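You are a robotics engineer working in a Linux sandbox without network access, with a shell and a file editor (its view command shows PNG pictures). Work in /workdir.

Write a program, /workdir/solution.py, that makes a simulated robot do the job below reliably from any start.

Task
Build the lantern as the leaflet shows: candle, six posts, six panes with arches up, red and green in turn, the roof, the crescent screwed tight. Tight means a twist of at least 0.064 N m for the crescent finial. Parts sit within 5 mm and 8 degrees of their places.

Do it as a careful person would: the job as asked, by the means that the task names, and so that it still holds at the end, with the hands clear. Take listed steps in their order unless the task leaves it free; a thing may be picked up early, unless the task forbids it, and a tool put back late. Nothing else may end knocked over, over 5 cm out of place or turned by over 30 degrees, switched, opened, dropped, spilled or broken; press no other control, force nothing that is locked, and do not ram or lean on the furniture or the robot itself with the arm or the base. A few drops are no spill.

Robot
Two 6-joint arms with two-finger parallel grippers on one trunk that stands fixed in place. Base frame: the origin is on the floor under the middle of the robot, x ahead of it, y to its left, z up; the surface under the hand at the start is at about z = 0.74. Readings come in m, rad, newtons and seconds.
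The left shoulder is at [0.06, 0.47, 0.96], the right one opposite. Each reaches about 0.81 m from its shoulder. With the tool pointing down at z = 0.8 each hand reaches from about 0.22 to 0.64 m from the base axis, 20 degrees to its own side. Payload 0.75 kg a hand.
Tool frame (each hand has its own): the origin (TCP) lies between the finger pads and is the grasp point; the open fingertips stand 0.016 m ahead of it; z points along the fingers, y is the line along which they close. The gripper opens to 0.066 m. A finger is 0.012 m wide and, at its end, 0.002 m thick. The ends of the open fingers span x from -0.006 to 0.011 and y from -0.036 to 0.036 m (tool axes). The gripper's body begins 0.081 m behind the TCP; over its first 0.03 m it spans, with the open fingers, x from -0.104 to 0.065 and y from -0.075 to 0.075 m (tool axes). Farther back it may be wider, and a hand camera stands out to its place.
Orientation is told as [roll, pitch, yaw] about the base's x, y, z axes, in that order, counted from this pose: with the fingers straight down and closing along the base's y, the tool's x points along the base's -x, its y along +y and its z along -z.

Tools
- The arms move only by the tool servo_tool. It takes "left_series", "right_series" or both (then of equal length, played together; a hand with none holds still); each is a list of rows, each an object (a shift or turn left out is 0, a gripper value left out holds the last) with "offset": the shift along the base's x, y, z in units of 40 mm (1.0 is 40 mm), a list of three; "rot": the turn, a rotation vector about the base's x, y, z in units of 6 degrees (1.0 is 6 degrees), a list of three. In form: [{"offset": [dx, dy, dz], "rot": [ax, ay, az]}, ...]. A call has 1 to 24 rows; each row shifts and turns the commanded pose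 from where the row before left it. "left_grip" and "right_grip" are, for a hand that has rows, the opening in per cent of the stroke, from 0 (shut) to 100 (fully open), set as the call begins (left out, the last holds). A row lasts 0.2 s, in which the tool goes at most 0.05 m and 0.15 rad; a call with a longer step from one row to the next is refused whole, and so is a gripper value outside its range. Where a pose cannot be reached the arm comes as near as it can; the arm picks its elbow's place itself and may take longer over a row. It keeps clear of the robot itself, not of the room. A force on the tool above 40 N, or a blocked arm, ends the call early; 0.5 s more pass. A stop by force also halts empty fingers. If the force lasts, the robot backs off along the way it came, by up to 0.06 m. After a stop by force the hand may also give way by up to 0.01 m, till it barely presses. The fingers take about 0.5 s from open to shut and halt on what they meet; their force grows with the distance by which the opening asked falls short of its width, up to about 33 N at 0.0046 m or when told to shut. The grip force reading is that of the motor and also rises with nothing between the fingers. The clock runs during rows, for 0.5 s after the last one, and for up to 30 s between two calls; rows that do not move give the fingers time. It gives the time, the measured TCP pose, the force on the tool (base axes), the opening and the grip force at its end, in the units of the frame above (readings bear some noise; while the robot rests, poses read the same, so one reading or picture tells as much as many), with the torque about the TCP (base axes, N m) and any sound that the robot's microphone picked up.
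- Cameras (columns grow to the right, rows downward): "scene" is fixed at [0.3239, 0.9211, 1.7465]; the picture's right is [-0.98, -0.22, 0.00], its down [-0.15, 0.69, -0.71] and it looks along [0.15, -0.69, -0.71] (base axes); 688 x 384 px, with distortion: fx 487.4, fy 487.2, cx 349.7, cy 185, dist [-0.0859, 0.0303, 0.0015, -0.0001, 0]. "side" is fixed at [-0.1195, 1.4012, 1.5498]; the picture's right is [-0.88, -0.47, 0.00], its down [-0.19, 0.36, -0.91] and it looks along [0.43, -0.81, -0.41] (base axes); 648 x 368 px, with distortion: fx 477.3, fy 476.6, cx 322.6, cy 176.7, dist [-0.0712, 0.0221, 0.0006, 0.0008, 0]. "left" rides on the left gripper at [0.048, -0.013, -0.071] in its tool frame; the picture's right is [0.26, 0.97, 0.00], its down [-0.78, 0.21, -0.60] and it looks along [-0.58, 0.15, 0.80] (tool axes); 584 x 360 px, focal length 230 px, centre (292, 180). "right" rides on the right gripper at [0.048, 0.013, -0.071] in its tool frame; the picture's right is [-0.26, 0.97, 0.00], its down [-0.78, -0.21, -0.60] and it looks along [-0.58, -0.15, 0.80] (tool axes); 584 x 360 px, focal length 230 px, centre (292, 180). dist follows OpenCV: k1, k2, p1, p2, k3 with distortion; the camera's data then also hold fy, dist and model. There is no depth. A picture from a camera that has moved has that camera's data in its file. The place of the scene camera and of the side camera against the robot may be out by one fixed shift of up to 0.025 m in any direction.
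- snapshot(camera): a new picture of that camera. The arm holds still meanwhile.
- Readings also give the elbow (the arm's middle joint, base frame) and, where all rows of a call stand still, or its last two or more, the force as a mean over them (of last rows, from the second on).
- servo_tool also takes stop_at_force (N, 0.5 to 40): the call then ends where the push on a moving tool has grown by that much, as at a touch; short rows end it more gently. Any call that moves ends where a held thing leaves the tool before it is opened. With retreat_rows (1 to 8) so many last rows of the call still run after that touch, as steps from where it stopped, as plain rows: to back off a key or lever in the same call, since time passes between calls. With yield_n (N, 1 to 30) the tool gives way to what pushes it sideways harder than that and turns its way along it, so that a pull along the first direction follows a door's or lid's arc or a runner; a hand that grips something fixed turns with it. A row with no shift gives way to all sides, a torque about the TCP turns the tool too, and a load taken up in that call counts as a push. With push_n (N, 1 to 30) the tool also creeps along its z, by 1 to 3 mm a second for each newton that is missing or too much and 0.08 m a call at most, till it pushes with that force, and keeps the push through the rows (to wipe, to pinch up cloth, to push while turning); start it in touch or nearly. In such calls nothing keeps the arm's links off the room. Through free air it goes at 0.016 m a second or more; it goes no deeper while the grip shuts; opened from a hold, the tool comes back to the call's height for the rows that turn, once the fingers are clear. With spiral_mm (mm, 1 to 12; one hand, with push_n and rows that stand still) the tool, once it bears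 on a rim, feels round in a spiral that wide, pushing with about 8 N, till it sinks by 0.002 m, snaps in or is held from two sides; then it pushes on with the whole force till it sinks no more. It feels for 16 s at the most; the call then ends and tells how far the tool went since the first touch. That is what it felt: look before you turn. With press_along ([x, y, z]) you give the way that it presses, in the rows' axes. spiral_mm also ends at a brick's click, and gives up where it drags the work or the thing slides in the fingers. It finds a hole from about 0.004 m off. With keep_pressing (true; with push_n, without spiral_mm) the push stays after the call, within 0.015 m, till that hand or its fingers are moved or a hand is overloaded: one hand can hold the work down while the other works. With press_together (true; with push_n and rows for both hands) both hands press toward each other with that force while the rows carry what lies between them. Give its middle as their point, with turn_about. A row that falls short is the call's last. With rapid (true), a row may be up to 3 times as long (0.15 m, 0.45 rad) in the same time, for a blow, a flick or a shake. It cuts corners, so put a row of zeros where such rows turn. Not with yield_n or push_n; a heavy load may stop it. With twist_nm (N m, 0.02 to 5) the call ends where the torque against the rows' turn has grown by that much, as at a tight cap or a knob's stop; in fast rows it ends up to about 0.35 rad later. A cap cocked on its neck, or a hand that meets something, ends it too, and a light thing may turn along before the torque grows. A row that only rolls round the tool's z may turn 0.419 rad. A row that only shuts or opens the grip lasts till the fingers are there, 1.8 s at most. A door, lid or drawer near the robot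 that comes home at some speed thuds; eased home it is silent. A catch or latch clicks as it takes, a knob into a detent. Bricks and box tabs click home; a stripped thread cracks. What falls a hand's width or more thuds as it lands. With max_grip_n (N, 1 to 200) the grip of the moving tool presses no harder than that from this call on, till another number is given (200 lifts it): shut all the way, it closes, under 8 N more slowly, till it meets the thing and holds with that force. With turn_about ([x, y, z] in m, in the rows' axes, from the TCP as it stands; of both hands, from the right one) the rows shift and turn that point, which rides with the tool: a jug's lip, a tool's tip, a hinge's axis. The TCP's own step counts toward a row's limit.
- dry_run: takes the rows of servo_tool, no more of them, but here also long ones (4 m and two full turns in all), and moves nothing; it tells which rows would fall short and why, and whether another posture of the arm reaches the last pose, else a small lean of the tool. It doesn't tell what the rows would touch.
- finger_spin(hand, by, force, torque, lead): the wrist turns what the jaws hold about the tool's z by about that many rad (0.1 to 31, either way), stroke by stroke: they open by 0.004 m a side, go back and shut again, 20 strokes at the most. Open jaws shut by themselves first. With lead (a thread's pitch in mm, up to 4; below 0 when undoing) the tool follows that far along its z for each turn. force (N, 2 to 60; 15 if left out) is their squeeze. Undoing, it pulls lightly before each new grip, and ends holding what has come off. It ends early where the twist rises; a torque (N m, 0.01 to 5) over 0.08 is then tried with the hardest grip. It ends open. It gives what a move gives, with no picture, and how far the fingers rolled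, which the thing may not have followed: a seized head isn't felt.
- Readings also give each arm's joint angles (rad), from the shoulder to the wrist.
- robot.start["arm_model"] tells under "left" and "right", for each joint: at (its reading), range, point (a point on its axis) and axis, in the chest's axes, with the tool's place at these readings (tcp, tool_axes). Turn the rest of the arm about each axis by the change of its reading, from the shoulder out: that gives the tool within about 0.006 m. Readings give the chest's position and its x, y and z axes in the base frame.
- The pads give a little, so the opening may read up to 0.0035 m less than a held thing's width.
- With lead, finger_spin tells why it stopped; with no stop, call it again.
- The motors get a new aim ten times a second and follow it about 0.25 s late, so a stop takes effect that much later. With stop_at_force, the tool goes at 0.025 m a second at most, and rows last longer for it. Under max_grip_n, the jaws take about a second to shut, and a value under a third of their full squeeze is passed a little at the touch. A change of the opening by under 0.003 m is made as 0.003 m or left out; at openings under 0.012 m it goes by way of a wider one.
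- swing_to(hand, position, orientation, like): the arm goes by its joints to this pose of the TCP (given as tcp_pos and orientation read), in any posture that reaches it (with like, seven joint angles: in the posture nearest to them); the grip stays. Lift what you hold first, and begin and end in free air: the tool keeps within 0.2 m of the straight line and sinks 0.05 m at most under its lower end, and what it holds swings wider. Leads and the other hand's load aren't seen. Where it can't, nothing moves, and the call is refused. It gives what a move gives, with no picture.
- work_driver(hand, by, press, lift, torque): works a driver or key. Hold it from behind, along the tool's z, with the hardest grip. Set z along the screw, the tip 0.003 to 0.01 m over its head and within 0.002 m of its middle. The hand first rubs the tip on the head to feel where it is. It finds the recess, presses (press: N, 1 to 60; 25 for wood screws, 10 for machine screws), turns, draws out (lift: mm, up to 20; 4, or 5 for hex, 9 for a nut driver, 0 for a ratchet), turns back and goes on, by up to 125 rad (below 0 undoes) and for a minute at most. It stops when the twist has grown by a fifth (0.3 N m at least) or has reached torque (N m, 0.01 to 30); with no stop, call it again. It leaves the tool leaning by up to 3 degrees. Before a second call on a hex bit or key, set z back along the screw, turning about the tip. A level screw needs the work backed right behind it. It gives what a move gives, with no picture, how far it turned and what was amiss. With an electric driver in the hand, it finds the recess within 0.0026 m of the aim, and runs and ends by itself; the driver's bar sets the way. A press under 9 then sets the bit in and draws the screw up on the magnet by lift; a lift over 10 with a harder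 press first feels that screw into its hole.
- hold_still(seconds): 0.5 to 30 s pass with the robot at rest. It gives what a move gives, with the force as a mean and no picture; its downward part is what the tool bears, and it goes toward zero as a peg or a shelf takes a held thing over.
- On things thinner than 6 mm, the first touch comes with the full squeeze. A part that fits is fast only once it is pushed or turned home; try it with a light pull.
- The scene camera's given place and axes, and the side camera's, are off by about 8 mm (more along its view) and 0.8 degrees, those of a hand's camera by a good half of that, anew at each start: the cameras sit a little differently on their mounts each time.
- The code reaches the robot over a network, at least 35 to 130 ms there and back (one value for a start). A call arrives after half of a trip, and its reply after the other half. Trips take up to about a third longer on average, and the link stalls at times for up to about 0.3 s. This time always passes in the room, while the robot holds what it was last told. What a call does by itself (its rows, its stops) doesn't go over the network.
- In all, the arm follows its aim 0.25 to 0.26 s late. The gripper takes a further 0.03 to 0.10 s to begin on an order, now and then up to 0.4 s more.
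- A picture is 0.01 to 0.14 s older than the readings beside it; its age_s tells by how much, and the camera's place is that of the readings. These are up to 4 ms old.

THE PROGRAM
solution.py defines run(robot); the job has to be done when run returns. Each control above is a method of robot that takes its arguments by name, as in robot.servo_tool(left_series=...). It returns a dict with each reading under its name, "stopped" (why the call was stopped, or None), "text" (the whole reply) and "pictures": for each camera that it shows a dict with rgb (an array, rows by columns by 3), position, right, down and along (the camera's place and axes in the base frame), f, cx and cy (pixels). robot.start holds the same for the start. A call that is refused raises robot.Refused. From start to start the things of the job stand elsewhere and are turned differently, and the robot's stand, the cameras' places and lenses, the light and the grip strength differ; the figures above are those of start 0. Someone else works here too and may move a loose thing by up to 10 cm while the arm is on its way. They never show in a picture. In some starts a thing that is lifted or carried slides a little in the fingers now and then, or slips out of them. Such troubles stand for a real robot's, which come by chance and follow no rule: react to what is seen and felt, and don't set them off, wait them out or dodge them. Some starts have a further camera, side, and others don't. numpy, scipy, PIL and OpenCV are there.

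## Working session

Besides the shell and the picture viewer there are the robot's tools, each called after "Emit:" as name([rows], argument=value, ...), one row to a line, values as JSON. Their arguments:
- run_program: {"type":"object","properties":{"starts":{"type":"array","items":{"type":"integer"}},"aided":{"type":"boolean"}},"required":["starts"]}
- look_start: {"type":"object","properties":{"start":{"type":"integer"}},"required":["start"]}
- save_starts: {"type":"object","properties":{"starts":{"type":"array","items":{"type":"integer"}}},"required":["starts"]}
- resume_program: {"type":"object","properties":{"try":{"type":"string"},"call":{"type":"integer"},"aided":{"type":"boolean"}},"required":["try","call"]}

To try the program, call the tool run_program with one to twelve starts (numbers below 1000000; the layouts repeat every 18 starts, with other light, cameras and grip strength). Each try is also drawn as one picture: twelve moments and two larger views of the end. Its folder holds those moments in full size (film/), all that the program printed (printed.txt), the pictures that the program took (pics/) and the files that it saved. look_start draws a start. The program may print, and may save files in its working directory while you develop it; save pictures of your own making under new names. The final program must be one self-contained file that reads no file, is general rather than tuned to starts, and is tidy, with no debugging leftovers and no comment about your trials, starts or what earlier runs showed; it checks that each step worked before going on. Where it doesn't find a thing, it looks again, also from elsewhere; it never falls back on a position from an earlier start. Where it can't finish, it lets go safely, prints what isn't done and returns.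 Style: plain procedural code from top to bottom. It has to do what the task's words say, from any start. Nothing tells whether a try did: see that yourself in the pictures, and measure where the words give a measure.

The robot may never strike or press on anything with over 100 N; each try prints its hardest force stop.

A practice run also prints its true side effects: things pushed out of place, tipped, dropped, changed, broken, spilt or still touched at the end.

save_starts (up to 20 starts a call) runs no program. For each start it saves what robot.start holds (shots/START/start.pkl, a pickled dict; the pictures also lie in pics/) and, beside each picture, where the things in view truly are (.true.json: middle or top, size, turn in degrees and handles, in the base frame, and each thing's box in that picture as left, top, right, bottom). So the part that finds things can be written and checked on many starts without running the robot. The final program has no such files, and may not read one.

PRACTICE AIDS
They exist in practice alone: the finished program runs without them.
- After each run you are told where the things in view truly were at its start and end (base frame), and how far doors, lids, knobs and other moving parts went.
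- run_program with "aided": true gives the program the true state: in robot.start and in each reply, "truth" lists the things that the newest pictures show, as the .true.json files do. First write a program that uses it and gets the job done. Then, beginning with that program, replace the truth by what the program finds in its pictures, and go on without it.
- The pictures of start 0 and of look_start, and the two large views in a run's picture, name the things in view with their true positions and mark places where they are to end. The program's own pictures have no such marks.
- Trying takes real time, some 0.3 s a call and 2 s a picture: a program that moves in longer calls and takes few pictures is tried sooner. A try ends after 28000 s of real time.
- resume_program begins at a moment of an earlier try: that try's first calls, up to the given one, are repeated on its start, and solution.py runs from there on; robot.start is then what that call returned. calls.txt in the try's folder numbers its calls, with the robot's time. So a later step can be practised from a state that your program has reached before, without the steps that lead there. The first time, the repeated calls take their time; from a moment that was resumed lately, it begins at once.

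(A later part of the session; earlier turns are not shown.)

```bash
cd /workdir; cat src/62_search* src/65_grips* src/70_handling*
```

```text
# ---------------------------------------------------------------- searching the mat
# Pictures are laid on a map of the table, in the mat's frame. Where none of them shows the
# blue mat, something stands on it; footprints are matched there and checked by a fit.

CELL = 0.003
CELLS = np.stack(np.meshgrid(np.arange(-0.3, 0.35, CELL), np.arange(-0.6, 0.65, CELL), [0.0], indexing="ij"), -1)[:, :, 0]
# Where a hand looks: x and y to its own side, distance, lean and roll.
OVERVIEWS = [(0.48, 0.05, 0.40, 0.3, 0), (0.50, 0.05, 0.38, 0.45, 1.3), (0.44, 0.1, 0.38, 0.4, 2.6),
             (0.44, 0.27, 0.42, 0.1, 0), (0.48, 0.12, 0.38, 0.45, -1.3), (0.56, 0.25, 0.40, 0.35, 0)]
MORE_OVERVIEWS = [(0.32, 0.02, 0.38, 0.1, 0.5), (0.58, 0.05, 0.38, 0.55, 0.6), (0.36, 0.2, 0.38, 0.3, 2.6),
                  (0.58, 0.2, 0.36, 0.6, 2.2), (0.5, 0.42, 0.4, 0.2, 0.8), (0.32, 0.38, 0.4, 0.0, -1.5)]
FLAT = spin(X, np.pi / 2)
UPRIGHT = np.eye(4)
# How a thing can rest on the mat, and how often it then looks the same in a full turn.
ATTITUDES = {"base": [(UPRIGHT, 6)], "roof": [(UPRIGHT, 6)], "post rack": [(UPRIGHT, 2)], "pane rack": [(UPRIGHT, 2)],
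             "candle": [(UPRIGHT, 12), (FLAT, 1)], "crescent": [(UPRIGHT, 2), (spin(X, 1.868), 1)],
             "post": [(FLAT, 2)], "red pane": [(FLAT, 1)], "green pane": [(FLAT, 1)]}
SURE_FIT = 0.6


def overview(hand, x, y, distance, lean, roll):
    point = np.array([x, y * SIDE[hand], where("mat")[2, 3]])
    return joints_for(hand, viewpoint(hand, point, distance, tool_axes(heading(point - SHOULDER[hand]), lean, roll * SIDE[hand])))


def lay_out(shot):
    """Notes where a shot was taken from, and which cells it shows as mat (1) and as something else (-1)."""
    mount = FRAMES[shot.camera].local
    shot.mat = inverse(tool_at(shot.hand, shot.joints) @ mount) @ where("mat")
    shot.fingers = [(fingers_shape(FULL_OPENING), inverse(mount), 0.002)]
    points = apply(shot.mat, CELLS)
    pixels = np.clip(project(shot, points), -1, 9999).astype(np.float32)
    red, green, blue = np.moveaxis(cv2.remap(cv2.GaussianBlur(shot.image, (0, 0), 0.8), pixels, None, cv2.INTER_LINEAR), 2, 0)
    tints, shown = np.dstack([blue - red, green - (blue + red) / 2]) / (blue + red + 0.3)[..., None], in_picture(shot, points, 2)
    shown[shown] = unhidden(points[shown], shot.fingers)
    of_mat = np.median(tints[shown & (tints[..., 0] >= np.percentile(tints[shown, 0], 88))], axis=0)
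    shot.cells = np.where(length(tints - of_mat) < 0.024, 1, -1 * (np.maximum(red, green) > 0.3)) * shown
    return shot


def cell_of(points):
    """Map coordinates as OpenCV draws them: column, then row."""
    return np.round((points - CELLS[0, 0])[..., 1::-1] / CELL).astype(np.int32)


def footprint(points, size):
    return cv2.fillConvexPoly(np.zeros(size, np.uint8), cv2.convexHull(points), 1)


def floor_map(shots):
    """1 where something unknown stands on the mat, -1 on the bare mat, and 0 where nothing is to be found."""
    cells = np.array([shot.cells for shot in shots])
    bare = cv2.morphologyEx(((cells == 1).sum(0) > 0.25 * (cells == -1).sum(0)).astype(np.uint8), cv2.MORPH_OPEN, np.ones((3, 3)))
    _, labels, sizes, _ = cv2.connectedComponentsWithStats(bare)
    bare = (labels > 0) & (sizes[labels, 4] > 0.1 * sizes[1:, 4].max(initial=0))
    if not bare.any():
        return np.zeros(bare.shape, np.float32), None
    outline = cv2.boxPoints(cv2.minAreaRect(np.argwhere(bare)[:, ::-1].astype(np.float32)))
    floor = np.where(bare, -1, (cells == -1).any(0)) * footprint(outline.astype(np.int32), bare.shape)
    for name in things():
        if FRAMES[name].parent == "mat":
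            floor[footprint(cell_of(apply(FRAMES[name].local, shape_of(name).vertices)), bare.shape) > 0] = -0.3
    return floor.astype(np.float32), CELLS[0, 0, :2] + CELL * outline[:, ::-1]


def resting(shape, axes, place=(0, 0, 0)):
    """The pose of a shape that rests on the mat with these axes, its middle over a place."""
    middle = axes[:3, :3] @ shape.centre
    return pose((place[0] - middle[0], place[1] - middle[1], -(shape.vertices @ axes[2, :3]).min()), axes[:3, :3])


def candidates(shape, attitude, symmetry, floor):
    """The poses on the mat at which a shape's footprint suits the map best: a few turns at each of a few places."""
    found, reach, period = [], int(shape.radius / CELL) + 6, 2 * np.pi / symmetry
    for yaw in np.linspace(0, period, 1 + int(period * max(shape.radius / 0.012, 3)), endpoint=False):
        rest = resting(shape, spin(Z, yaw) @ attitude)
        inside = np.zeros((2 * reach + 1,) * 2, np.uint8)
        for _, vertices in shape.solids:
            inside |= footprint(np.round(apply(rest, vertices)[:, 1::-1] / CELL).astype(np.int32) + reach, inside.shape)
        rim = cv2.dilate(inside, np.ones((11, 11))) - cv2.dilate(inside, np.ones((3, 3)))
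        scores = cv2.filter2D(floor, -1, inside / inside.sum() - 0.7 * rim / rim.sum(), borderType=cv2.BORDER_CONSTANT)
        peaks = (scores == cv2.dilate(scores, np.ones((9, 9)))) & (scores > 0.3)
        found += [(score, place, rest) for score, place in zip(scores[peaks], CELLS[peaks])]
    chosen, turns = [], 10 if symmetry == 1 else 3
    for _, place, rest in sorted(found, key=lambda option: -option[0]):
        if len(chosen) < 4 * turns and sum(length(place - old) < 0.03 for old, _ in chosen) < turns:
            chosen.append((place, rest))
    return [pose(place) @ rest for place, rest in chosen]


def try_place(kind, place, shots, sigmas):
    """Fits a thing near a pose on the mat, in the shots that show it best: the merit, and the best shot and fit."""
    shape, views = SHAPES[kind], []
    root = adjoint(inverse(place) @ pose(apply(place, shape.centre))) * sigmas
    for shot in shots:
        blockers = shot.fingers + [(shape_of(name), shot.mat @ relate(name, "mat")[0], 0.001) for name in things() if rides_on(name, "mat")]
        points = apply(shot.mat @ place, shape.cloud[::1 + len(shape.cloud) // 60])
        share = unhidden(points[in_picture(shot, points)], blockers).sum() / len(points)
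        if share > 0.6 and length(points.mean(0)) < 0.35 + 4 * shape.radius:
            views.append((share ** 2 / length(points.mean(0)), shot, blockers))
    fits = [(shot, fit_shape(shot, shape, shot.mat @ place, root @ root.T, blockers))
            for _, shot, blockers in sorted(views, key=lambda view: -view[0])[:2]]
    return (np.mean([merit(fit) for _, fit in fits]), *max(fits, key=lambda option: merit(option[1]))) if fits else (0, None, None)


def detect(kind, shots, loose=1):
    """Fits a thing that is not on the map yet: the best merit, and the poses in its shot's camera and on the mat."""
    shape, floor, best = SHAPES[kind], floor_map(shots)[0], (0, None, None)
    sigmas = spread((0.006, 0.006, 0.002 * loose), (0.007 * loose, 0.007 * loose, 0.005 / shape.radius))
    for attitude, symmetry in ATTITUDES[kind]:
        for place in candidates(shape, attitude, symmetry, floor):
            worth, shot, fit = try_place(kind, place, shots, sigmas)
            if worth > best[0]:
                found, eye = inverse(shot.mat) @ fit.seen, inverse(shot.mat)[:3, 3]
                rest = resting(shape, spin(Z, heading((found @ inverse(attitude))[:3, 0])) @ attitude)
                ray = apply(found, shape.centre) - eye
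                best = (worth, fit.seen, resting(shape, rest, eye + ray * (apply(rest, shape.centre)[2] - eye[2]) / ray[2]))
    note("detect", kind, best[0])
    return best


def put_on_mat(name, place, size):
    put(name, "mat", place, spread(0.0002, 0.002 if place[2, 2] > 0.99 else 0.02))
    slacken(name, size)


def redness(name, shots):
    """How much redder than green a pane's faces look."""
    colours = [np.zeros((0, 3))]
    for shot in shots:
        seen = shot.mat @ relate(name, "mat")[0]
        points = apply(seen, np.array([[x, 0, z] for x in (-0.012, 0.012) for z in (0.03, 0.04, 0.05, 0.08, 0.1)]))
        others = [(shape_of(other), shot.mat @ relate(other, "mat")[0], 0.004) for other in things() if other != name]
        clear = in_picture(shot, points) & unhidden(points, shot.fingers + others)
        if clear.any() and abs(seen[:3, 1] @ unit(points[0])) > 0.3:
            colours.append(sample(shot.image, project(shot, points[clear])[None])[0])
    colours = np.vstack(colours)
    return np.median(colours[:, 0] - colours[:, 1]) if len(colours) else 0.0


def take_overview(hand, view):
    travel(hand, overview(hand, *view), FULL_OPENING)
    return take_shot(hand)


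def sight_base(shot):
    """Looks for the base all over a shot whose arm is not yet known to be true; tells whether it is there."""
    frame = FRAMES["base"]
    parent, frame.parent = frame.parent, None
    worth, seen, place = detect("base", [lay_out(shot)], loose=5)
    frame.parent = parent
    if worth < SURE_FIT:
        return False
    if parent is None:
        put_on_mat("base", place, 0.02)
    expected = relate("base", shot.camera)[0]
    seen = max((seen @ same for same in SAME_LOOK["base"]), key=lambda option: np.trace(option[:3, :3].T @ expected[:3, :3]))
    assume("base", shot.camera, seen, spread(0.003, 0.02))
    return True


def calibrate(hand):
    """Learns an arm's errors from the base and its own fingers, as seen in all overviews; returns those shots."""
    shots, sightings = [], 0
    for index, view in enumerate(OVERVIEWS + MORE_OVERVIEWS):
        if index >= len(OVERVIEWS) and sightings >= 3:
            break
        shots.append(take_overview(hand, view))
        if index % 3 == 0:
            see(shots[-1], hand)
        if sightings or sight_base(shots[-1]):
            sightings += see(shots[-1], "base")
    park(hand)
    if not sightings:
        raise Trouble(f"the {hand} hand's camera does not find the base")
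    return shots


def search(name, shots=()):
    """Finds a thing anywhere on the mat: in these shots, or else in new ones from more and more places."""
    kind, last, shots = FRAMES[name].kind, where(name)[:3, 3], list(shots)
    FRAMES[name].parent = None
    hands = sorted((hand for hand in HANDS if not held_by(hand)), key=lambda hand: length(last - SHOULDER[hand]))
    rounds = [(hand, views[first:first + 3]) for views in (OVERVIEWS, MORE_OVERVIEWS) for hand in hands for first in (0, 3)]
    for hand, views in [(None, [])] * bool(shots) + rounds:
        shots += [lay_out(take_overview(hand, view)) for view in views]
        worth, _, place = detect(kind, shots)
        if worth > (GOOD_FIT if kind.endswith("rack") else SURE_FIT):
            put_on_mat(name, place, 0.003)
            return
    raise Trouble(f"the {kind} is nowhere to be seen")


def survey():
    """Looks over the mat with both hands and finds all things."""
    for name in ("base", "roof", "post rack", "pane rack", "candle", "crescent"):
        add_frame(name, None, np.eye(4), np.zeros(6), name)
    shots = [shot for hand in HANDS for shot in calibrate(hand)]
    shots = [lay_out(shot) for shot in shots]
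    BELIEF.mat_outline = floor_map(shots)[1]
    for name in ("roof", "post rack", "pane rack"):
        search(name, shots)
    panes = [f"pane {index}" for index in range(6)]
    for index, pane in enumerate(panes):
        add_frame(f"post {index}", "post rack", POST_PLACES[index], spread((0.0005, 0.0005, 0.0002), (0.025, 0.025, 0.02)), "post")
        add_frame(pane, "pane rack", PANE_PLACES[index], spread((0.0007, 0.0005, 0.0002), (0.03, 0.005, 0.02)), "green pane")
    for pane in sorted(panes, key=lambda pane: redness(pane, shots))[3:]:
        FRAMES[pane].kind = "red pane"
    for name in ("candle", "crescent"):
        search(name, shots)


def find(name):
    """Takes a close look at a thing that should stand still; if it is not there, searches for it."""
    for size in (0.001, 0.006, None, None):
        loose = name
        while FRAMES[loose].parent not in ("mat", None):
            loose = FRAMES[loose].parent
        if size is None or FRAMES[loose].parent is None:
            search(loose)
        else:
            slacken(name, size)
        seen = inspect(nearer_hand(name), name, *with_support(name)[:-1])
        if name in seen:
            return
        if loose in seen and size != 0.001:
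            FRAMES[name].parent = None
    raise Trouble(f"the {FRAMES[name].kind} cannot be seen well")


# ---------------------------------------------------------------- choosing grips
# A grip is the tool's pose in the thing's frame, with the width between the fingers.

PAD = shift(-0.003, 0, -0.008)  # from the middle of the finger pads to the TCP
REACH_IN, LIFT = 0.04, 0.03  # the straight approach to a grip, and the lift after it
HANDOVER_COST, RELAY_COST = 1.0, 3.5
YAWS = [spin(Z, angle) for angle in np.arange(12) * np.pi / 6]
END_OVER_END = shift(z=POST_LENGTH) @ spin(X, np.pi)
SAME_LOOK = {"candle": YAWS, "post": YAWS + [END_OVER_END @ yaw for yaw in YAWS], "roof": YAWS[::2], "base": YAWS[::2],
             "red pane": YAWS[::6], "green pane": YAWS[::6], "crescent": YAWS[::6]}
SCREW_GRIP = SimpleNamespace(tool=shift(z=0.041) @ spin(Y, np.pi), width=0.003, cost=0.0)  # on the moon, as on a wing nut


def fan(frame, width, cost=0.0, leans=np.arange(-15, 16) * np.pi / 16):
    """The grips that close along a frame's y, coming down its z or leaning from that."""
    return [SimpleNamespace(tool=frame @ spin(Y, np.pi + lean) @ PAD, width=width, cost=cost) for lean in leans]


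def all_grips():
    pane = [grip for x, z, cost in ((0, 0.018, 0), (0.012, 0.016, 0.1), (-0.012, 0.016, 0.1), (0.012, 0.045, 0.2), (-0.012, 0.045, 0.2))
            for grip in fan(shift(x, 0, PANE_HEIGHT - z), PANE_THICKNESS, cost)]
    some = np.arange(-4, 5) * 0.2
    nut = [SimpleNamespace(tool=grip.tool @ shift(z=-back), width=grip.width, cost=80 * back) for back in (0, 0.004)
           for yaw in np.arange(12) * np.pi / 12 for grip in fan(spin(Z, yaw) @ shift(z=0.007), 2 * NUT_RADIUS)]
    return {"candle": fan(shift(z=0.032), 2 * CANDLE_RADIUS) + fan(shift(z=0.02), 2 * CANDLE_RADIUS, 0.2),
            "post": (fan(shift(z=POST_LENGTH - 0.016), 2 * POST_RADIUS) + fan(shift(z=POST_LENGTH - 0.045), 2 * POST_RADIUS, 0.3)),
            "red pane": pane, "green pane": pane,
            "roof": [grip for yaw in YAWS[:2] for grip in fan(yaw @ shift(z=0.0715), 0.0252, leans=some)],
            "crescent": [SCREW_GRIP] + nut,
            "base": fan(slot_pose(0) @ shift(z=0.011), 0.0093, leans=some) + fan(slot_pose(0) @ shift(z=0.011) @ YAWS[6], 0.0093, leans=some)}


GRIPS = all_grips()
# Grips low down on a long part, by which it can be passed on when no single hand-over will do.
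RELAYS = {kind: [(0.0, grip) for height in (0.02, 0.055) for grip in fan(shift(z=height), GRIPS[kind][0].width, leans=(1.2, -1.2, 1.9, -1.9))]
          for kind in ("post", "red pane", "green pane")}


def opening_for(width):
    return min(width + (0.016 if width < 0.02 else 0.012), FULL_OPENING)


def tool_cost(hand, tool, lift):
    """How awkward it is to have the tool at a pose, and a little above it and behind it."""
    if tool[2, 2] > -0.25:
        return np.inf
    cost = strain(joints_for(hand, tool)) + 0.5 * np.arccos(min(1, -tool[2, 2])) ** 2
    if cost < np.inf:
        cost += 0.3 * max(strain(joints_for(hand, near)) for near in (shift(z=lift) @ tool, tool @ shift(z=-REACH_IN)))
    return cost


def has_room(hand, tool, width, room, margin=0.0015):
    """Whether a hand can come straight to a pose and close there."""
    opening = opening_for(width)
    fingers, palm = hand_parts(tool, opening)
    return (gap([fingers, hand_parts(tool, width)[0]], room) > margin and gap([palm], room) > margin + 0.006
            and arm_gap(hand, joints_for(hand, tool @ shift(z=-REACH_IN / 2)), opening, room) > margin + 0.002
            and arm_gap(hand, joints_for(hand, tool @ shift(z=-REACH_IN)), opening, room) > margin + 0.004)


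def likenesses(name, places):
    """The places, and the other poses there in which a thing would look the same."""
    return [place @ same for place in places for same in SAME_LOOK[FRAMES[name].kind]]


def usable_grips(hand, name, places, grips, room):
    """Of some grips, those that a hand can have on a thing at one of some places: cost, grip and the tool's pose."""
    kind, found = FRAMES[name].kind, []
    itself = pack([(shape_of(name), np.eye(4))])
    for grip in grips:
        tools = [place @ grip.tool for place in likenesses(name, places)]
        costs = [tool_cost(hand, tool, LIFT) for tool in tools]
        if min(costs) < 4 and (kind == "base" or gap(hand_parts(grip.tool, grip.width + 0.003), itself) > 0.0005):
            best = next((k for k in np.argsort(costs)[:6] if costs[k] < 4 and has_room(hand, tools[k], grip.width, room)), None)
            if best is not None:
                found.append((costs[best] + grip.cost, grip, tools[best]))
    return sorted(found, key=lambda option: option[0])


def second_grips(name, first, width, options):
    """The grips among the options, in all their likenesses, that a second hand can take beside a first one."""
    kind = FRAMES[name].kind
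    giver = pack(hand_parts(first, opening_for(width)))
    for cost, grip, *_ in options:
        for second in (same @ grip.tool for same in SAME_LOOK[kind]):
            if -0.8 < first[:3, 2] @ second[:3, 2] < 0.25:
                fingers, palm = hand_parts(second, opening_for(grip.width))
                if gap([fingers], giver) > 0.005 and gap([palm], giver) > 0.02:
                    yield cost, second, grip.width


def choose_grip(name, endings):
    """The cost, hand, grip and width with which to pick a thing up so that it can reach one of the endings."""
    kind, here, best = FRAMES[name].kind, where(name), (np.inf,)
    for hand in HANDS:
        for cost, grip, tool in usable_grips(hand, name, [here], GRIPS[kind], surroundings(hand, [name, OTHER[hand]])):
            first, relayed = inverse(here) @ tool, RELAY_COST if kind in RELAYS else np.inf
            rest = min(relayed, next((more for more, other, _ in endings[hand] if other is grip), np.inf))
            if cost / 2 + HANDOVER_COST < min(best[0], cost / 2 + rest):
                onward = next(second_grips(name, first, grip.width, endings[OTHER[hand]][:25]), (np.inf,))
                rest = min(rest, HANDOVER_COST + onward[0])
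            if cost / 2 + rest < best[0]:
                best = (cost / 2 + rest, hand, first, grip.width)
    return best


def meeting_place(giver, name, second, width):
    """A pose of the held thing in which the other hand can take its grip; None if there is none."""
    taker, first = OTHER[giver], inverse(FRAMES[name].local)
    random, options = BELIEF.random, []
    for _ in range(2500):
        tool = pose(random.uniform((0.3, -0.08, 0.94), (0.45, 0.08, 1.06)),
                    tool_axes(-SIDE[giver] * random.normal(1.2, 0.5), random.uniform(0, 1.7), random.uniform(-np.pi, np.pi)))
        place = tool @ inverse(first)
        cost = strain(joints_for(giver, tool))
        if cost < 1.5:
            cost += strain(joints_for(taker, place @ second)) + strain(joints_for(taker, place @ second @ shift(z=-0.07))) / 2
            options.append((cost + 0.3 * (1 + place[:3, 2] @ -Z), place))
    rooms = {hand: surroundings(hand, [name, OTHER[hand]]) for hand in HANDS}
    for cost, place in sorted(options, key=lambda option: option[0])[:20]:
        if (cost < 3 and arm_gap(giver, joints_for(giver, place @ first), FULL_OPENING, rooms[giver], load_of(giver)) > 0.025
                and arm_gap(taker, joints_for(taker, place @ second), opening_for(width), rooms[taker]) > 0.025):
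            return place
    return None


# ---------------------------------------------------------------- handling a thing

GRIP_FORCE = {"candle": 20}


def with_support(name):
    """A thing, after the rack or base that it stands in."""
    parent = FRAMES[name].parent
    return [parent, name] if FRAMES[parent].kind else [name]


def pinch(hand, name, grip):
    """From now on the thing rides with the hand, whose pads have drawn it into the plane between them."""
    slip = to_step(relate(name, hand)[0] @ grip) * (1, 0, 1, 0, 1, 0)
    put(name, hand, from_step(slip) @ inverse(grip), spread(0, (0, 0, 0.02)))
    loosen(name, (0.001, 0.0003, 0.001, 0.006, 0.015, 0.006), grip)


def take(hand, name, grip, width):
    """Closes a hand on a thing that lies somewhere or is in the other hand."""
    kind, giver = FRAMES[name].kind, FRAMES[name].parent
    travel(hand, joints_for(hand, where(name) @ grip @ shift(z=-REACH_IN)), opening_for(width))
    if not look(hand, *with_support(name)):
        note("not seen before the grip:", name)
        if giver in HANDS:
            look(giver, name)
        elif not inspect(OTHER[hand], name, *with_support(name)[:-1]):
            raise Trouble(f"the {kind} is not where it was")
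    move_straight(hand, where(name) @ grip @ shift(z=-REACH_IN * 0.7))
    line_up(hand, where(name) @ grip @ shift(z=-REACH_IN * 0.7), np.zeros(3), 0.0015, 1)
    move_straight(hand, where(name) @ grip)
    line_up(hand, where(name) @ grip, np.zeros(3), 0.0008, 2)
    note("at grip", name, mm(to_step(inverse(grip) @ relate(hand, name)[0])))
    set_grip(hand, 0, max_grip_n=GRIP_FORCE.get(kind, 200))
    note("gripped", mm(ARMS[hand].opening), mm(width))
    if not max(0.0007, width - 0.0045) < ARMS[hand].opening < width + 0.0015:
        let_go(hand, width)
        raise Trouble(f"the {hand} hand missed the {kind}")
    pinch(hand, name, grip)


def let_go(hand, width, parent=None):
    """Opens a hand and draws it back along its fingers; what it held is left on the parent."""
    name = held_by(hand)
    set_grip(hand, opening_for(width))
    if name:
        attach(name, parent)
    move_straight(hand, where(hand) @ shift(z=-REACH_IN), 0.05)


def pick_up(name, endings):
    cost, *choice = choose_grip(name, endings)
    if cost == np.inf:
        raise Trouble(f"no grip on the {FRAMES[name].kind} is within reach")
    hand, grip, width = choice
    note("pick", name, hand, "lean", np.arccos(-(where(name) @ grip)[2, 2]), mm(grip[:3, 3]), joints_for(hand, where(name) @ grip))
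    take(hand, name, grip, width)
    move_straight(hand, shift(z=LIFT) @ where(hand), 0.05)
    slacken(name, 0.0007)
    look(hand, name)


def hand_over(name, options):
    """Passes a held thing to the other hand, in one of the grips that this hand can finish with."""
    giver = FRAMES[name].parent
    taker, giver_width = OTHER[giver], ARMS[giver].opening + 0.0013
    for _, second, width in islice(second_grips(name, inverse(FRAMES[name].local), giver_width, options), 6):
        place = meeting_place(giver, name, second, width)
        if place is not None:
            break
    else:
        raise Trouble(f"the hands cannot meet on the {FRAMES[name].kind}")
    note("handover", name, mm(second[:3, 3]), joints_for(giver, place @ inverse(FRAMES[name].local)), joints_for(taker, place @ second))
    travel(giver, joints_for(giver, place @ inverse(FRAMES[name].local)))
    slacken(name, 0.0007)
    inspect(taker, name)
    take(taker, name, second, width)
    let_go(giver, giver_width)
    slacken(name, 0.001)
    look(taker, name)
    look(giver, name)
    park(giver)


def best_ending(name, places):
    """Of some places and their likenesses, the one that the holding hand brings a thing to most easily, with its cost."""
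    hand, grip = FRAMES[name].parent, inverse(FRAMES[name].local)
    room = surroundings(hand, [OTHER[hand]])
    goals = likenesses(name, places)
    costs = [tool_cost(hand, goal @ grip, LIFT) for goal in goals]
    return next(((costs[k] + extra, goals[k]) for margin, extra in ((-0.0005, 0), (-0.003, 2)) for k in np.argsort(costs)
                 if costs[k] < 4.5 and has_room(hand, goals[k] @ grip, ARMS[hand].opening, room, margin)), (np.inf, None))


def get_hold(names, places):
    """Gets one of some like things into a hand that can bring it to one of some places; returns the thing and the place."""
    name, kind = names[0], FRAMES[names[0]].kind
    endings = {hand: usable_grips(hand, name, places, GRIPS[kind], surroundings(hand, [name, OTHER[hand]])) for hand in HANDS}
    note("endings", name, {hand: [round(float(c), 2) for c, i, _ in options[:3]] for hand, options in endings.items()})
    if len(names) > 1:
        name = min(names, key=lambda name: choose_grip(name, endings)[0] + length(relate(name, "base")[0][:3, 3]))
    if FRAMES[name].parent not in HANDS:
        find(name)
        pick_up(name, endings)
    for passes in range(4):
        hand = FRAMES[name].parent
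        cost, goal = best_ending(name, places)
        onward = next(second_grips(name, inverse(FRAMES[name].local), ARMS[hand].opening + 0.0013, endings[OTHER[hand]]), (np.inf,))
        if cost < min(onward[0] + HANDOVER_COST + passes, RELAY_COST + 1):
            return name, goal
        hand_over(name, endings[OTHER[hand]] if onward[0] < np.inf else RELAYS.get(kind, []))
    raise Trouble(f"the {kind} is held in a way that does not reach its place")
```

```bash
cd /workdir; cat src/80_steps* src/85_screw* 
```

```text
# ---------------------------------------------------------------- putting the parts together

RIM = {"candle": WELL_TOP - BASE_FLOOR, "post": SOCKET_TOP - BASE_FLOOR, "roof": 0.012}  # how deep a part sinks into its seat
ROOF_SEAT = shift(z=0.115)
SEATS = {}  # of the parts that are built in
PANE_LEAN = 0.2
# Where a pane's leading edge is sent: across the slot, above its floor, and then also the pane's lean.
PANE_DESCENT = [(0.008, 0.022), (0.005, 0.017), (0.001, 0.0115)]
PANE_CATCH = [(-0.005, 0.01, PANE_LEAN), (-0.004, 0.009, PANE_LEAN / 2), (-0.003, 0.008, 0.01), (-0.003, 0.007, -0.04), (-0.0015, 0.003, 0)]


def tool_for(name, support, place):
    """The tool's pose that brings what it holds to a place on a support."""
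    return where(support) @ place @ inverse(FRAMES[name].local)


def off_seat(name, support, seat):
    """How far a thing is from a seat, along the seat's axes."""
    return (inverse(seat) @ relate(name, support)[0])[:3, 3]


def is_seated(name, support, seat):
    """Whether a thing, or one of its likenesses, sits in a seat."""
    kind = FRAMES[name].kind
    steps = np.array([to_step(inverse(seat) @ relate(name, support)[0] @ same) for same in SAME_LOOK[kind]])
    if kind in ("post", "candle", "crescent"):
        steps[:, 5] *= 0.1
    step = steps[length(steps[:, 3:]).argmin()]
    note("seat", name, mm(step))
    return FRAMES[name].parent == support and length(step[:3]) < 0.0035 and length(step[3:]) < 0.11


def watch(hand, name, support):
    """Looks with both cameras at a thing that a hand works on and at its support, from elsewhere if need be."""
    seen = {*look(hand, support, name), *look(OTHER[hand], support, name)}
    for size in (0.002, 0.006):
        for missing in {name, support} - seen:
            slacken(missing, size)
            seen |= inspect(OTHER[hand], missing, *{name, support} - {missing})
    if {name, support} - seen:
        raise Trouble(f"the {FRAMES[name].kind} cannot be seen over the {support}")


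def bring_over(name, support, place):
    """Carries a held thing to a place over its support, and the other hand to where it sees both."""
    hand = FRAMES[name].parent
    travel(hand, joints_for(hand, tool_for(name, support, place)))
    slacken(name, 0.0007)
    look(hand, support, name)
    inspect(OTHER[hand], name, support)


def hover(name, support, place, tolerance):
    hand = FRAMES[name].parent
    move_straight(hand, tool_for(name, support, place))
    watch(hand, name, support)
    line_up(hand, tool_for(name, support, place), FRAMES[name].local[:3, 3], tolerance, 3)


def wiggle_down(name, support, seat):
    """Works a snug thing down to its seat by pressing it round in small circles."""
    for index in range(10):
        if off_seat(name, support, seat)[2] < 0.0015:
            break
        push_to(FRAMES[name].parent, tool_for(name, support, pose(turn(Z * 2 * index) @ (0.0012, 0, -0.002 - 0.0005 * index)) @ seat))
        note("  wiggle", mm(off_seat(name, support, seat)))


def lower_in(name, support, seat):
    """Lowers a held thing straight into its seat; tells whether it went past the rim."""
    hand, rim = FRAMES[name].parent, RIM[FRAMES[name].kind]
    hover(name, support, shift(z=rim + 0.005) @ seat, 0.0006)
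    note("hover", name, mm(off_seat(name, support, seat)))
    for height in (max(rim - 0.008, 0.001), -0.001):
        push_to(hand, tool_for(name, support, shift(z=height) @ seat))
        note("  down", mm(off_seat(name, support, seat)), LINK.reply[hand + "_ft_force"])
        if off_seat(name, support, seat)[2] > min(height + 0.0055, rim):
            return False
    if FRAMES[name].kind == "candle":
        wiggle_down(name, support, seat)
    return off_seat(name, support, seat)[2] < 0.0045


def on_edge(seat, side, across, height, lean=PANE_LEAN):
    """A pane's pose with the leading edge of its foot so far before a slot's middle and above its floor."""
    return seat @ shift(0, side * across, height) @ spin(X, side * lean) @ shift(0, side * PANE_THICKNESS / 2)


def slide_in(name, seat, side):
    """Draws the edge of a leaning pane over a slot till it catches, and stands it up; tells whether it went in."""
    hand = FRAMES[name].parent
    move_straight(hand, tool_for(name, "base", on_edge(seat, side, 0.014, 0.036)))
    hover(name, "base", on_edge(seat, side, 0.0105, 0.027), 0.001)
    note("hover", name, side, mm(off_seat(name, "base", seat)))
    for across, height in PANE_DESCENT:
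        lead = shift(z=tool_at(hand, ARMS[hand].sent)[2, 3] - where(hand)[2, 3])
        push_to(hand, lead @ tool_for(name, "base", on_edge(seat, side, across, height)), 0.02)
        note("  sweep", mm(off_seat(name, "base", seat)), LINK.reply[hand + "_ft_force"])
    for across, height, lean in PANE_CATCH:
        if off_seat(name, "base", seat)[2] > 0.0108 or lean == 0:
            push_to(hand, lead @ tool_for(name, "base", on_edge(seat, side, across, height, lean)), 0.012 if lean == PANE_LEAN else 0.03)
            note("  down", mm(off_seat(name, "base", seat)), LINK.reply[hand + "_ft_force"])
    return off_seat(name, "base", seat)[2] < 0.008


def release(name, support):
    """Lets go of a thing on its support and looks how it stands."""
    hand = FRAMES[name].parent
    relax(hand)
    let_go(hand, ARMS[hand].opening + 0.0013, support)
    loosen(name, spread((0.001, 0.001, 0.003), 0.02))
    slacken("base", 0.0005)
    seen = look(OTHER[hand], support, name) + look(hand, support, name)
    if name not in seen:
        find(name)


def spare_parts(kind):
    """The parts of a kind that are not built in; if one of them has left its rack, only that one."""
    names = [name for name, frame in FRAMES.items() if frame.kind == kind and name not in SEATS]
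    return [name for name in names if FRAMES[name].parent != FRAMES[name].home[0]][:1] or names


def install(kind, seat):
    """Puts a candle, post, pane or roof into its seat in the base."""
    name, goal = get_hold(spare_parts(kind), [where("base") @ seat])
    hand, goal = FRAMES[name].parent, inverse(where("base")) @ goal
    outside = np.sign(goal[:3, 1] @ goal[:3, 3])
    side = min((outside, -outside), key=lambda side: 0.4 * (side != outside)
               + strain(joints_for(hand, tool_for(name, "base", on_edge(goal, side, 0.014, 0.036)))))
    note("install", name, hand, joints_for(hand, tool_for(name, "base", goal)))
    for attempt in range(4):
        if attempt:
            move_straight(hand, shift(z=0.016) @ where(hand), 0.04)
            slacken(name, 0.001)
        else:
            bring_over(name, "base", shift(z=RIM[kind] + 0.018) @ goal if kind in RIM else on_edge(goal, side, 0.032, 0.04))
        if lower_in(name, "base", goal) if kind in RIM else slide_in(name, goal, side):
            break
    else:
        move_straight(hand, shift(z=0.014) @ where(hand), 0.04)
        raise Trouble(f"the {kind} does not go into its seat")
    release(name, "base")
    if not is_seated(name, "base", seat):
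        raise Trouble(f"the {kind} does not sit right")
    SEATS[name] = seat


# ---------------------------------------------------------------- making room


def within_mat(points):
    """How far inside the mat's outline the outermost of some points lies, all in the mat's frame."""
    outline = BELIEF.mat_outline
    inward = unit(np.roll(outline, -2, axis=0) + np.roll(outline, -3, axis=0) - outline - np.roll(outline, -1, axis=0))
    return ((points[:, None, :2] - outline) * inward).sum(-1).min()


def on_mat(*ignore):
    """The things on the mat, in its frame, but for these and what rides on them."""
    return pack([(shape_of(name), relate(name, "mat")[0]) for name in things()
                 if rides_on(name, "mat") and not any(name == other or rides_on(name, other) for other in ignore)])


def site_cost(spot):
    """How ill a spot on the mat suits the lantern: the left hand is to come straight down on its top."""
    left, right = (length(apply(where("mat"), spot)[:2] - SHOULDER[hand][:2]) for hand in HANDS)
    return 5 * max(left, 0.505) + 5 * max(0, 0.45 - left) + right + 2 * max(0, 0.085 - within_mat(spot[None]))


def building_place():
    """The best pose on the mat that the base can be drawn to; None if it is hardly better than where it is."""
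    here, room = FRAMES["base"].local, on_mat("base", "crescent")
    margin, enough = min(0.008, gap([(SHAPES["base"], here)], room)), site_cost(here[:3, 3]) - 0.07
    spots = [spot for spot in CELLS[::2, ::2].reshape(-1, 3) if within_mat(spot[None]) > 0.058 and site_cost(spot) < enough]
    places = (pose(spot, here[:3, :3]) @ spin(Z, yaw) for spot in sorted(spots, key=site_cost) for yaw in (0, 0.15, -0.15, 0.3, -0.3, 0.45, -0.45))
    return next((place for place in places if all(gap([(SHAPES["base"], on_way)], room) > margin for on_way in way_to(place)[::-1])), None)


def way_to(place, spacing=0.02):
    """The base's poses on the mat, on its straight way to a place."""
    here = FRAMES["base"].local
    step = to_step(inverse(here) @ place)
    count = 3 + int(length(step[:3]) / spacing)
    return [here @ from_step(step * index / count) for index in range(1, count + 1)]


def free_places(name, keep_clear=()):
    """Poses in which a thing can rest on the mat as it did, well away from other things and some more points.

    What stands upright is put near the left hand, which then needs no help with it.
    """
    shape, local = shape_of(name), FRAMES[name].home[1]
    taken = np.vstack([on_mat(name).cloud, *keep_clear])[:, :2]
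    spots = CELLS[::7, ::7].reshape(-1, 3)
    spots = [spot for spot in spots if within_mat(spot[None]) > shape.radius + 0.005]
    shoulder = apply(inverse(where("mat")), SHOULDER["left" if local[2, 2] > 0.9 else "right"])
    spots.sort(key=lambda spot: max(length((spot - shoulder)[:2]), 0.45) - 4 * min(length(taken - spot[:2]).min() - shape.radius, 0.07))
    return [where("mat") @ resting(shape, spin(Z, yaw) @ local, spot) for spot in spots[:3] for yaw in np.arange(6) * np.pi / 3]


def set_down(name, places):
    """Puts a thing at one of some places on the mat."""
    goal = get_hold([name], places)[1]
    hand, grip = FRAMES[name].parent, inverse(FRAMES[name].local)
    travel(hand, joints_for(hand, shift(z=0.025) @ goal @ grip))
    move_straight(hand, shift(z=0.008) @ goal @ grip)
    push_to(hand, shift(z=-0.001) @ goal @ grip)
    relax(hand)
    let_go(hand, ARMS[hand].opening + 0.0013, "mat")
    put_on_mat(name, inverse(where("mat")) @ goal, 0.003)
    find(name)


def drag_grip(place):
    """The hand, grip and width with which to draw the base to a place; an arm pulls hardest toward its shoulder."""
    options = []
    for hand in HANDS:
        room = surroundings(hand, ["base", OTHER[hand]])
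        for grip, same in product(GRIPS["base"], SAME_LOOK["base"]):
            start, end = (frame @ same @ grip.tool for frame in (where("base"), where("mat") @ place))
            way = unit((end - start)[:3, 3])
            cost = (tool_cost(hand, start, 0.01) + tool_cost(hand, end, 0.01) - way @ unit((start - where("base"))[:3, 3])
                    + 6 * abs(np.cross(start[:3, 3] - SHOULDER[hand], way)[2]))
            if cost < 8 and all(has_room(hand, tool, grip.width, room) for tool in (start, end)):
                options.append((cost, hand, same @ grip.tool, grip.width))
    if not options:
        raise Trouble("no grip on the base is within reach")
    return min(options, key=lambda option: option[0])[1:]


def leave_base(hand):
    relax(hand)
    let_go(hand, GRIPS["base"][0].width, "mat")
    loosen("mat", spread((0, 0, 0.001), 0))
    local = FRAMES["base"].local
    put_on_mat("base", resting(SHAPES["base"], spin(Z, heading(local[:3, 0])), local[:3, 3]), 0.004)


def draw_base(place):
    """Draws the base over the mat by one of its slots, each joint's command ahead of it by as much as it lags."""
    hand, grip, width = drag_grip(place)
    note("base grip", hand, joints_for(hand, where("base") @ grip))
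    stages = way_to(place, 0.012)
    take(hand, "base", grip, width)
    relax(hand)
    sag = ARMS[hand].sag
    try:
        for stage in stages + [place]:
            goal = shift(z=0.001) @ where("mat") @ stage @ inverse(FRAMES["base"].local)
            push_to(hand, goal, 0.04, learning=0.7)
            note("drawn", mm((goal - where(hand))[:3, 3]), mm(ARMS[hand].sag - sag), LINK.reply[hand + "_ft_force"])
    finally:
        ARMS[hand].sag = sag
    leave_base(hand)
    look(hand, "base")


def lies_among(name, clouds):
    """Whether a thing lies among some points on the mat, or may do so because its place is not known."""
    shape = shape_of(name)
    return (FRAMES[name].parent != "mat"
            or length((np.vstack(clouds) - apply(FRAMES[name].local, shape.centre))[:, :2]).min() < shape.radius + 0.004)


def move_base():
    """Brings the base to where both hands can work on it; the crescent is first put out of its way."""
    for _ in range(3):
        find("base")
        place = building_place()
        note("base at", [round(length(where("base")[:2, 3] - SHOULDER[h][:2]), 3) for h in HANDS])
        if place is None:
            return
        note("building place", mm((where("mat") @ place)[:3, 3]), [round(length((where("mat") @ place)[:2, 3] - SHOULDER[h][:2]), 3) for h in HANDS])
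        swept = [apply(on_way, SHAPES["base"].cloud) for on_way in way_to(place)]
        if FRAMES["crescent"].parent not in HANDS and lies_among("crescent", swept):
            find("crescent")
            FRAMES["crescent"].home = ("mat", FRAMES["crescent"].local)
        if FRAMES["crescent"].parent in HANDS or lies_among("crescent", swept):
            set_down("crescent", free_places("crescent", swept))
            find("base")
        draw_base(place)
    find("base")


# ---------------------------------------------------------------- screwing the crescent on

PITCH = 0.001
NUT_SEAT = KNOB_TOP + 0.002  # where the pictures show the foot of a nut that is right down
THREAD_TOP = 0.007  # a nut lower than this has the stud in its hole
NEARLY_DOWN = 0.0018
MOON_OPENING = 0.046  # open fingers pass round the moon
STROKE_END = 2.7  # the wrist's angle at the end of a stroke
TIGHT = 0.22  # N m at the wrist's motor: the twist asked for, the joint's friction and the reading's noise, with room to spare


def on_stud(height):
    """The crescent's pose on the roof, turned as it is now, with its nut so high above its seat."""
    return shift(z=NUT_SEAT + height) @ spin(Z, heading(relate("crescent", "roof")[0][:3, 0]))


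def nut_height():
    return relate("crescent", "roof")[0][2, 3] - NUT_SEAT


def screwing_hand():
    """The hand that can come straight down on the lantern's top."""
    tool = where("roof") @ shift(z=STUD_TOP + 0.015) @ SCREW_GRIP.tool
    hand = max(HANDS, key=lambda hand: joints_for(hand, tool)[2])
    if joints_for(hand, tool)[2] < LOWEST_JOINTS[2]:
        raise Trouble("the lantern's top is out of reach")
    return hand


def get_moon(hand):
    """Gets the crescent's moon between a hand's fingers, with the nut's axis along them."""
    endings = {hand: [(0.0, SCREW_GRIP, None)], OTHER[hand]: []}
    if FRAMES["crescent"].parent not in HANDS:
        find("crescent")
        pick_up("crescent", endings)
    for _ in range(4):
        local = FRAMES["crescent"].local
        if FRAMES["crescent"].parent != hand:
            hand_over("crescent", endings[hand])
        elif ARMS[hand].opening < 0.005 and local[2, 2] < -np.cos(0.07) and length(local[:2, 3]) < 0.005:
            return
        else:
            hand_over("crescent", [(grip.cost, grip) for grip in GRIPS["crescent"][1:]])
    raise Trouble("the crescent does not come straight into the fingers")


def roll(hand, angle):
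    """Turns the wrist about the fingers; the other joints keep their commands."""
    arm, count = ARMS[hand], 1 + int(abs(angle) / 0.145)
    step = np.eye(6)[5] * angle / count
    arm.sent = arm.sent + count * step
    servo(hand, [row for _ in range(count) for row in rows_to(hand, arm.aim + step)] + [{}])


def twist(hand):
    """The torque with which the wrist turns clockwise."""
    return np.dot(LINK.reply[hand + "_moment"], -where(hand)[:3, 2])


def leave_moon(hand, height):
    """Opens the fingers on a crescent that sits on the stud."""
    place = on_stud(height)
    set_grip(hand, MOON_OPENING)
    relax(hand)
    put("crescent", "roof", place, spread((0.0003, 0.0003, 0.0007), (0.01, 0.01, 0.08)))
    loosen("roof", spread((0.001, 0.001, 0.0003), (0.003, 0.003, 0.04)))


def start_thread():
    """Sets the crescent on the stud and gives it its first half turn."""
    hand = screwing_hand()
    get_moon(hand)
    over = on_stud(0.028)
    over = over @ spin(Z, joints_for(hand, tool_for("crescent", "roof", over))[5] - STROKE_END + np.pi)
    ARMS[hand].palm = "turning palm"
    bring_over("crescent", "roof", over)
    for _ in range(5):
        move_straight(hand, tool_for("crescent", "roof", on_stud(0.02)))
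        hover("crescent", "roof", on_stud(0.014), 0.0005)
        note("hover", mm(off_seat("crescent", "roof", on_stud(0))))
        for height in (0.007, 0.0):
            push_to(hand, tool_for("crescent", "roof", on_stud(height)))
        slacken("crescent", 0.001)
        watch(hand, "crescent", "roof")
        note("down", mm(off_seat("crescent", "roof", on_stud(0))))
        if nut_height() < THREAD_TOP and length(off_seat("crescent", "roof", on_stud(0))[:2]) < 0.0025:
            break
        relax(hand)
        move_straight(hand, shift(z=0.014) @ where(hand), 0.04)
    else:
        raise Trouble("the crescent does not go onto the stud")
    height = nut_height()
    roll(hand, np.pi)
    leave_moon(hand, height - PITCH / 2)


def take_moon(hand):
    """Turns an open hand back and closes it on the moon of the crescent on the stud."""
    arm = ARMS[hand]
    grip = min((same @ SCREW_GRIP.tool for same in SAME_LOOK["crescent"]),
               key=lambda grip: wrap(joints_for(hand, where("crescent") @ grip)[5] + STROKE_END - np.pi))
    goal = joints_for(hand, where("crescent") @ grip)
    if length((where("crescent") @ grip - where(hand))[:3, 3]) > 0.008:
        travel(hand, goal, MOON_OPENING)
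    else:
        roll(hand, goal[5] - arm.joints[5])
    watch(hand, "crescent", "roof")
    move_straight(hand, where("crescent") @ grip)
    line_up(hand, where("crescent") @ grip, np.zeros(3), 0.0007, 2)
    note("moon", mm(nut_height()), mm(to_step(inverse(grip) @ relate(hand, "crescent")[0])), "roof", roof_turn())
    for _ in range(3):
        set_grip(hand, 0)
        if 0.0007 < arm.opening < 0.004:
            return
        higher = 0.003 if arm.opening > 0.0007 else -0.003
        note("  regrip", mm(arm.opening))
        set_grip(hand, 0.016)
        move_straight(hand, shift(z=higher) @ where(hand))
    set_grip(hand, MOON_OPENING)
    raise Trouble(f"the {hand} hand missed the moon")


def turn_moon(hand, angle):
    """Turns the crescent clockwise."""
    before = ARMS[hand].joints[5]
    roll(hand, angle)
    turned = ARMS[hand].joints[5] - before
    FRAMES["crescent"].local = FRAMES["crescent"].local @ spin(Z, -turned) @ shift(z=-PITCH * turned / (2 * np.pi))


def roof_turn():
    """How far the roof is turned anticlockwise from its seat."""
    return wrap(heading(relate("roof", "base")[0][:3, 0]), np.pi / 3)


def tighten():
    """Screws the crescent down, half a turn at a time and slowly at the end, till the twist is there."""
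    hand = screwing_hand()
    ARMS[hand].palm = "turning palm"
    for _ in range(20):
        take_moon(hand)
        relax(hand)
        push_to(hand, shift(z=-0.004) @ where(hand))
        while ARMS[hand].joints[5] < STROKE_END - 0.05 and twist(hand) < TIGHT:
            step = 0.05 if twist(hand) > TIGHT / 2 else 0.16 if nut_height() < NEARLY_DOWN else 1.1
            turn_moon(hand, min(step, STROKE_END - ARMS[hand].joints[5]))
            note("  turn", ARMS[hand].joints[5], twist(hand), mm(ARMS[hand].opening))
        tight = twist(hand) >= TIGHT
        leave_moon(hand, max(nut_height(), -0.0005))
        if tight:
            watch(hand, "crescent", "roof")
            note("tight", mm(nut_height()), roof_turn())
            if nut_height() < NEARLY_DOWN:
                return
    raise Trouble("the crescent does not come tight")


def straighten_roof():
    """Tightening drags the roof round on its posts; a far smaller twist turns it back."""
    hand = screwing_hand()
    for _ in range(3):
        look(OTHER[hand], "base", "roof")
        if abs(roof_turn()) < 0.05:
            return
        take_moon(hand)
        relax(hand)
        back, before = roof_turn(), heading(on_stud(0)[:3, 0])
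        roll(hand, back)
        note("  back", back, twist(hand))
        FRAMES["roof"].local = FRAMES["roof"].local @ spin(Z, -back)
        leave_moon(hand, nut_height())
        watch(hand, "crescent", "roof")
        note("straightened", roof_turn(), wrap(heading(on_stud(0)[:3, 0]) - before))
        if wrap(heading(on_stud(0)[:3, 0]) - before) > 0.06:
            tighten()
```

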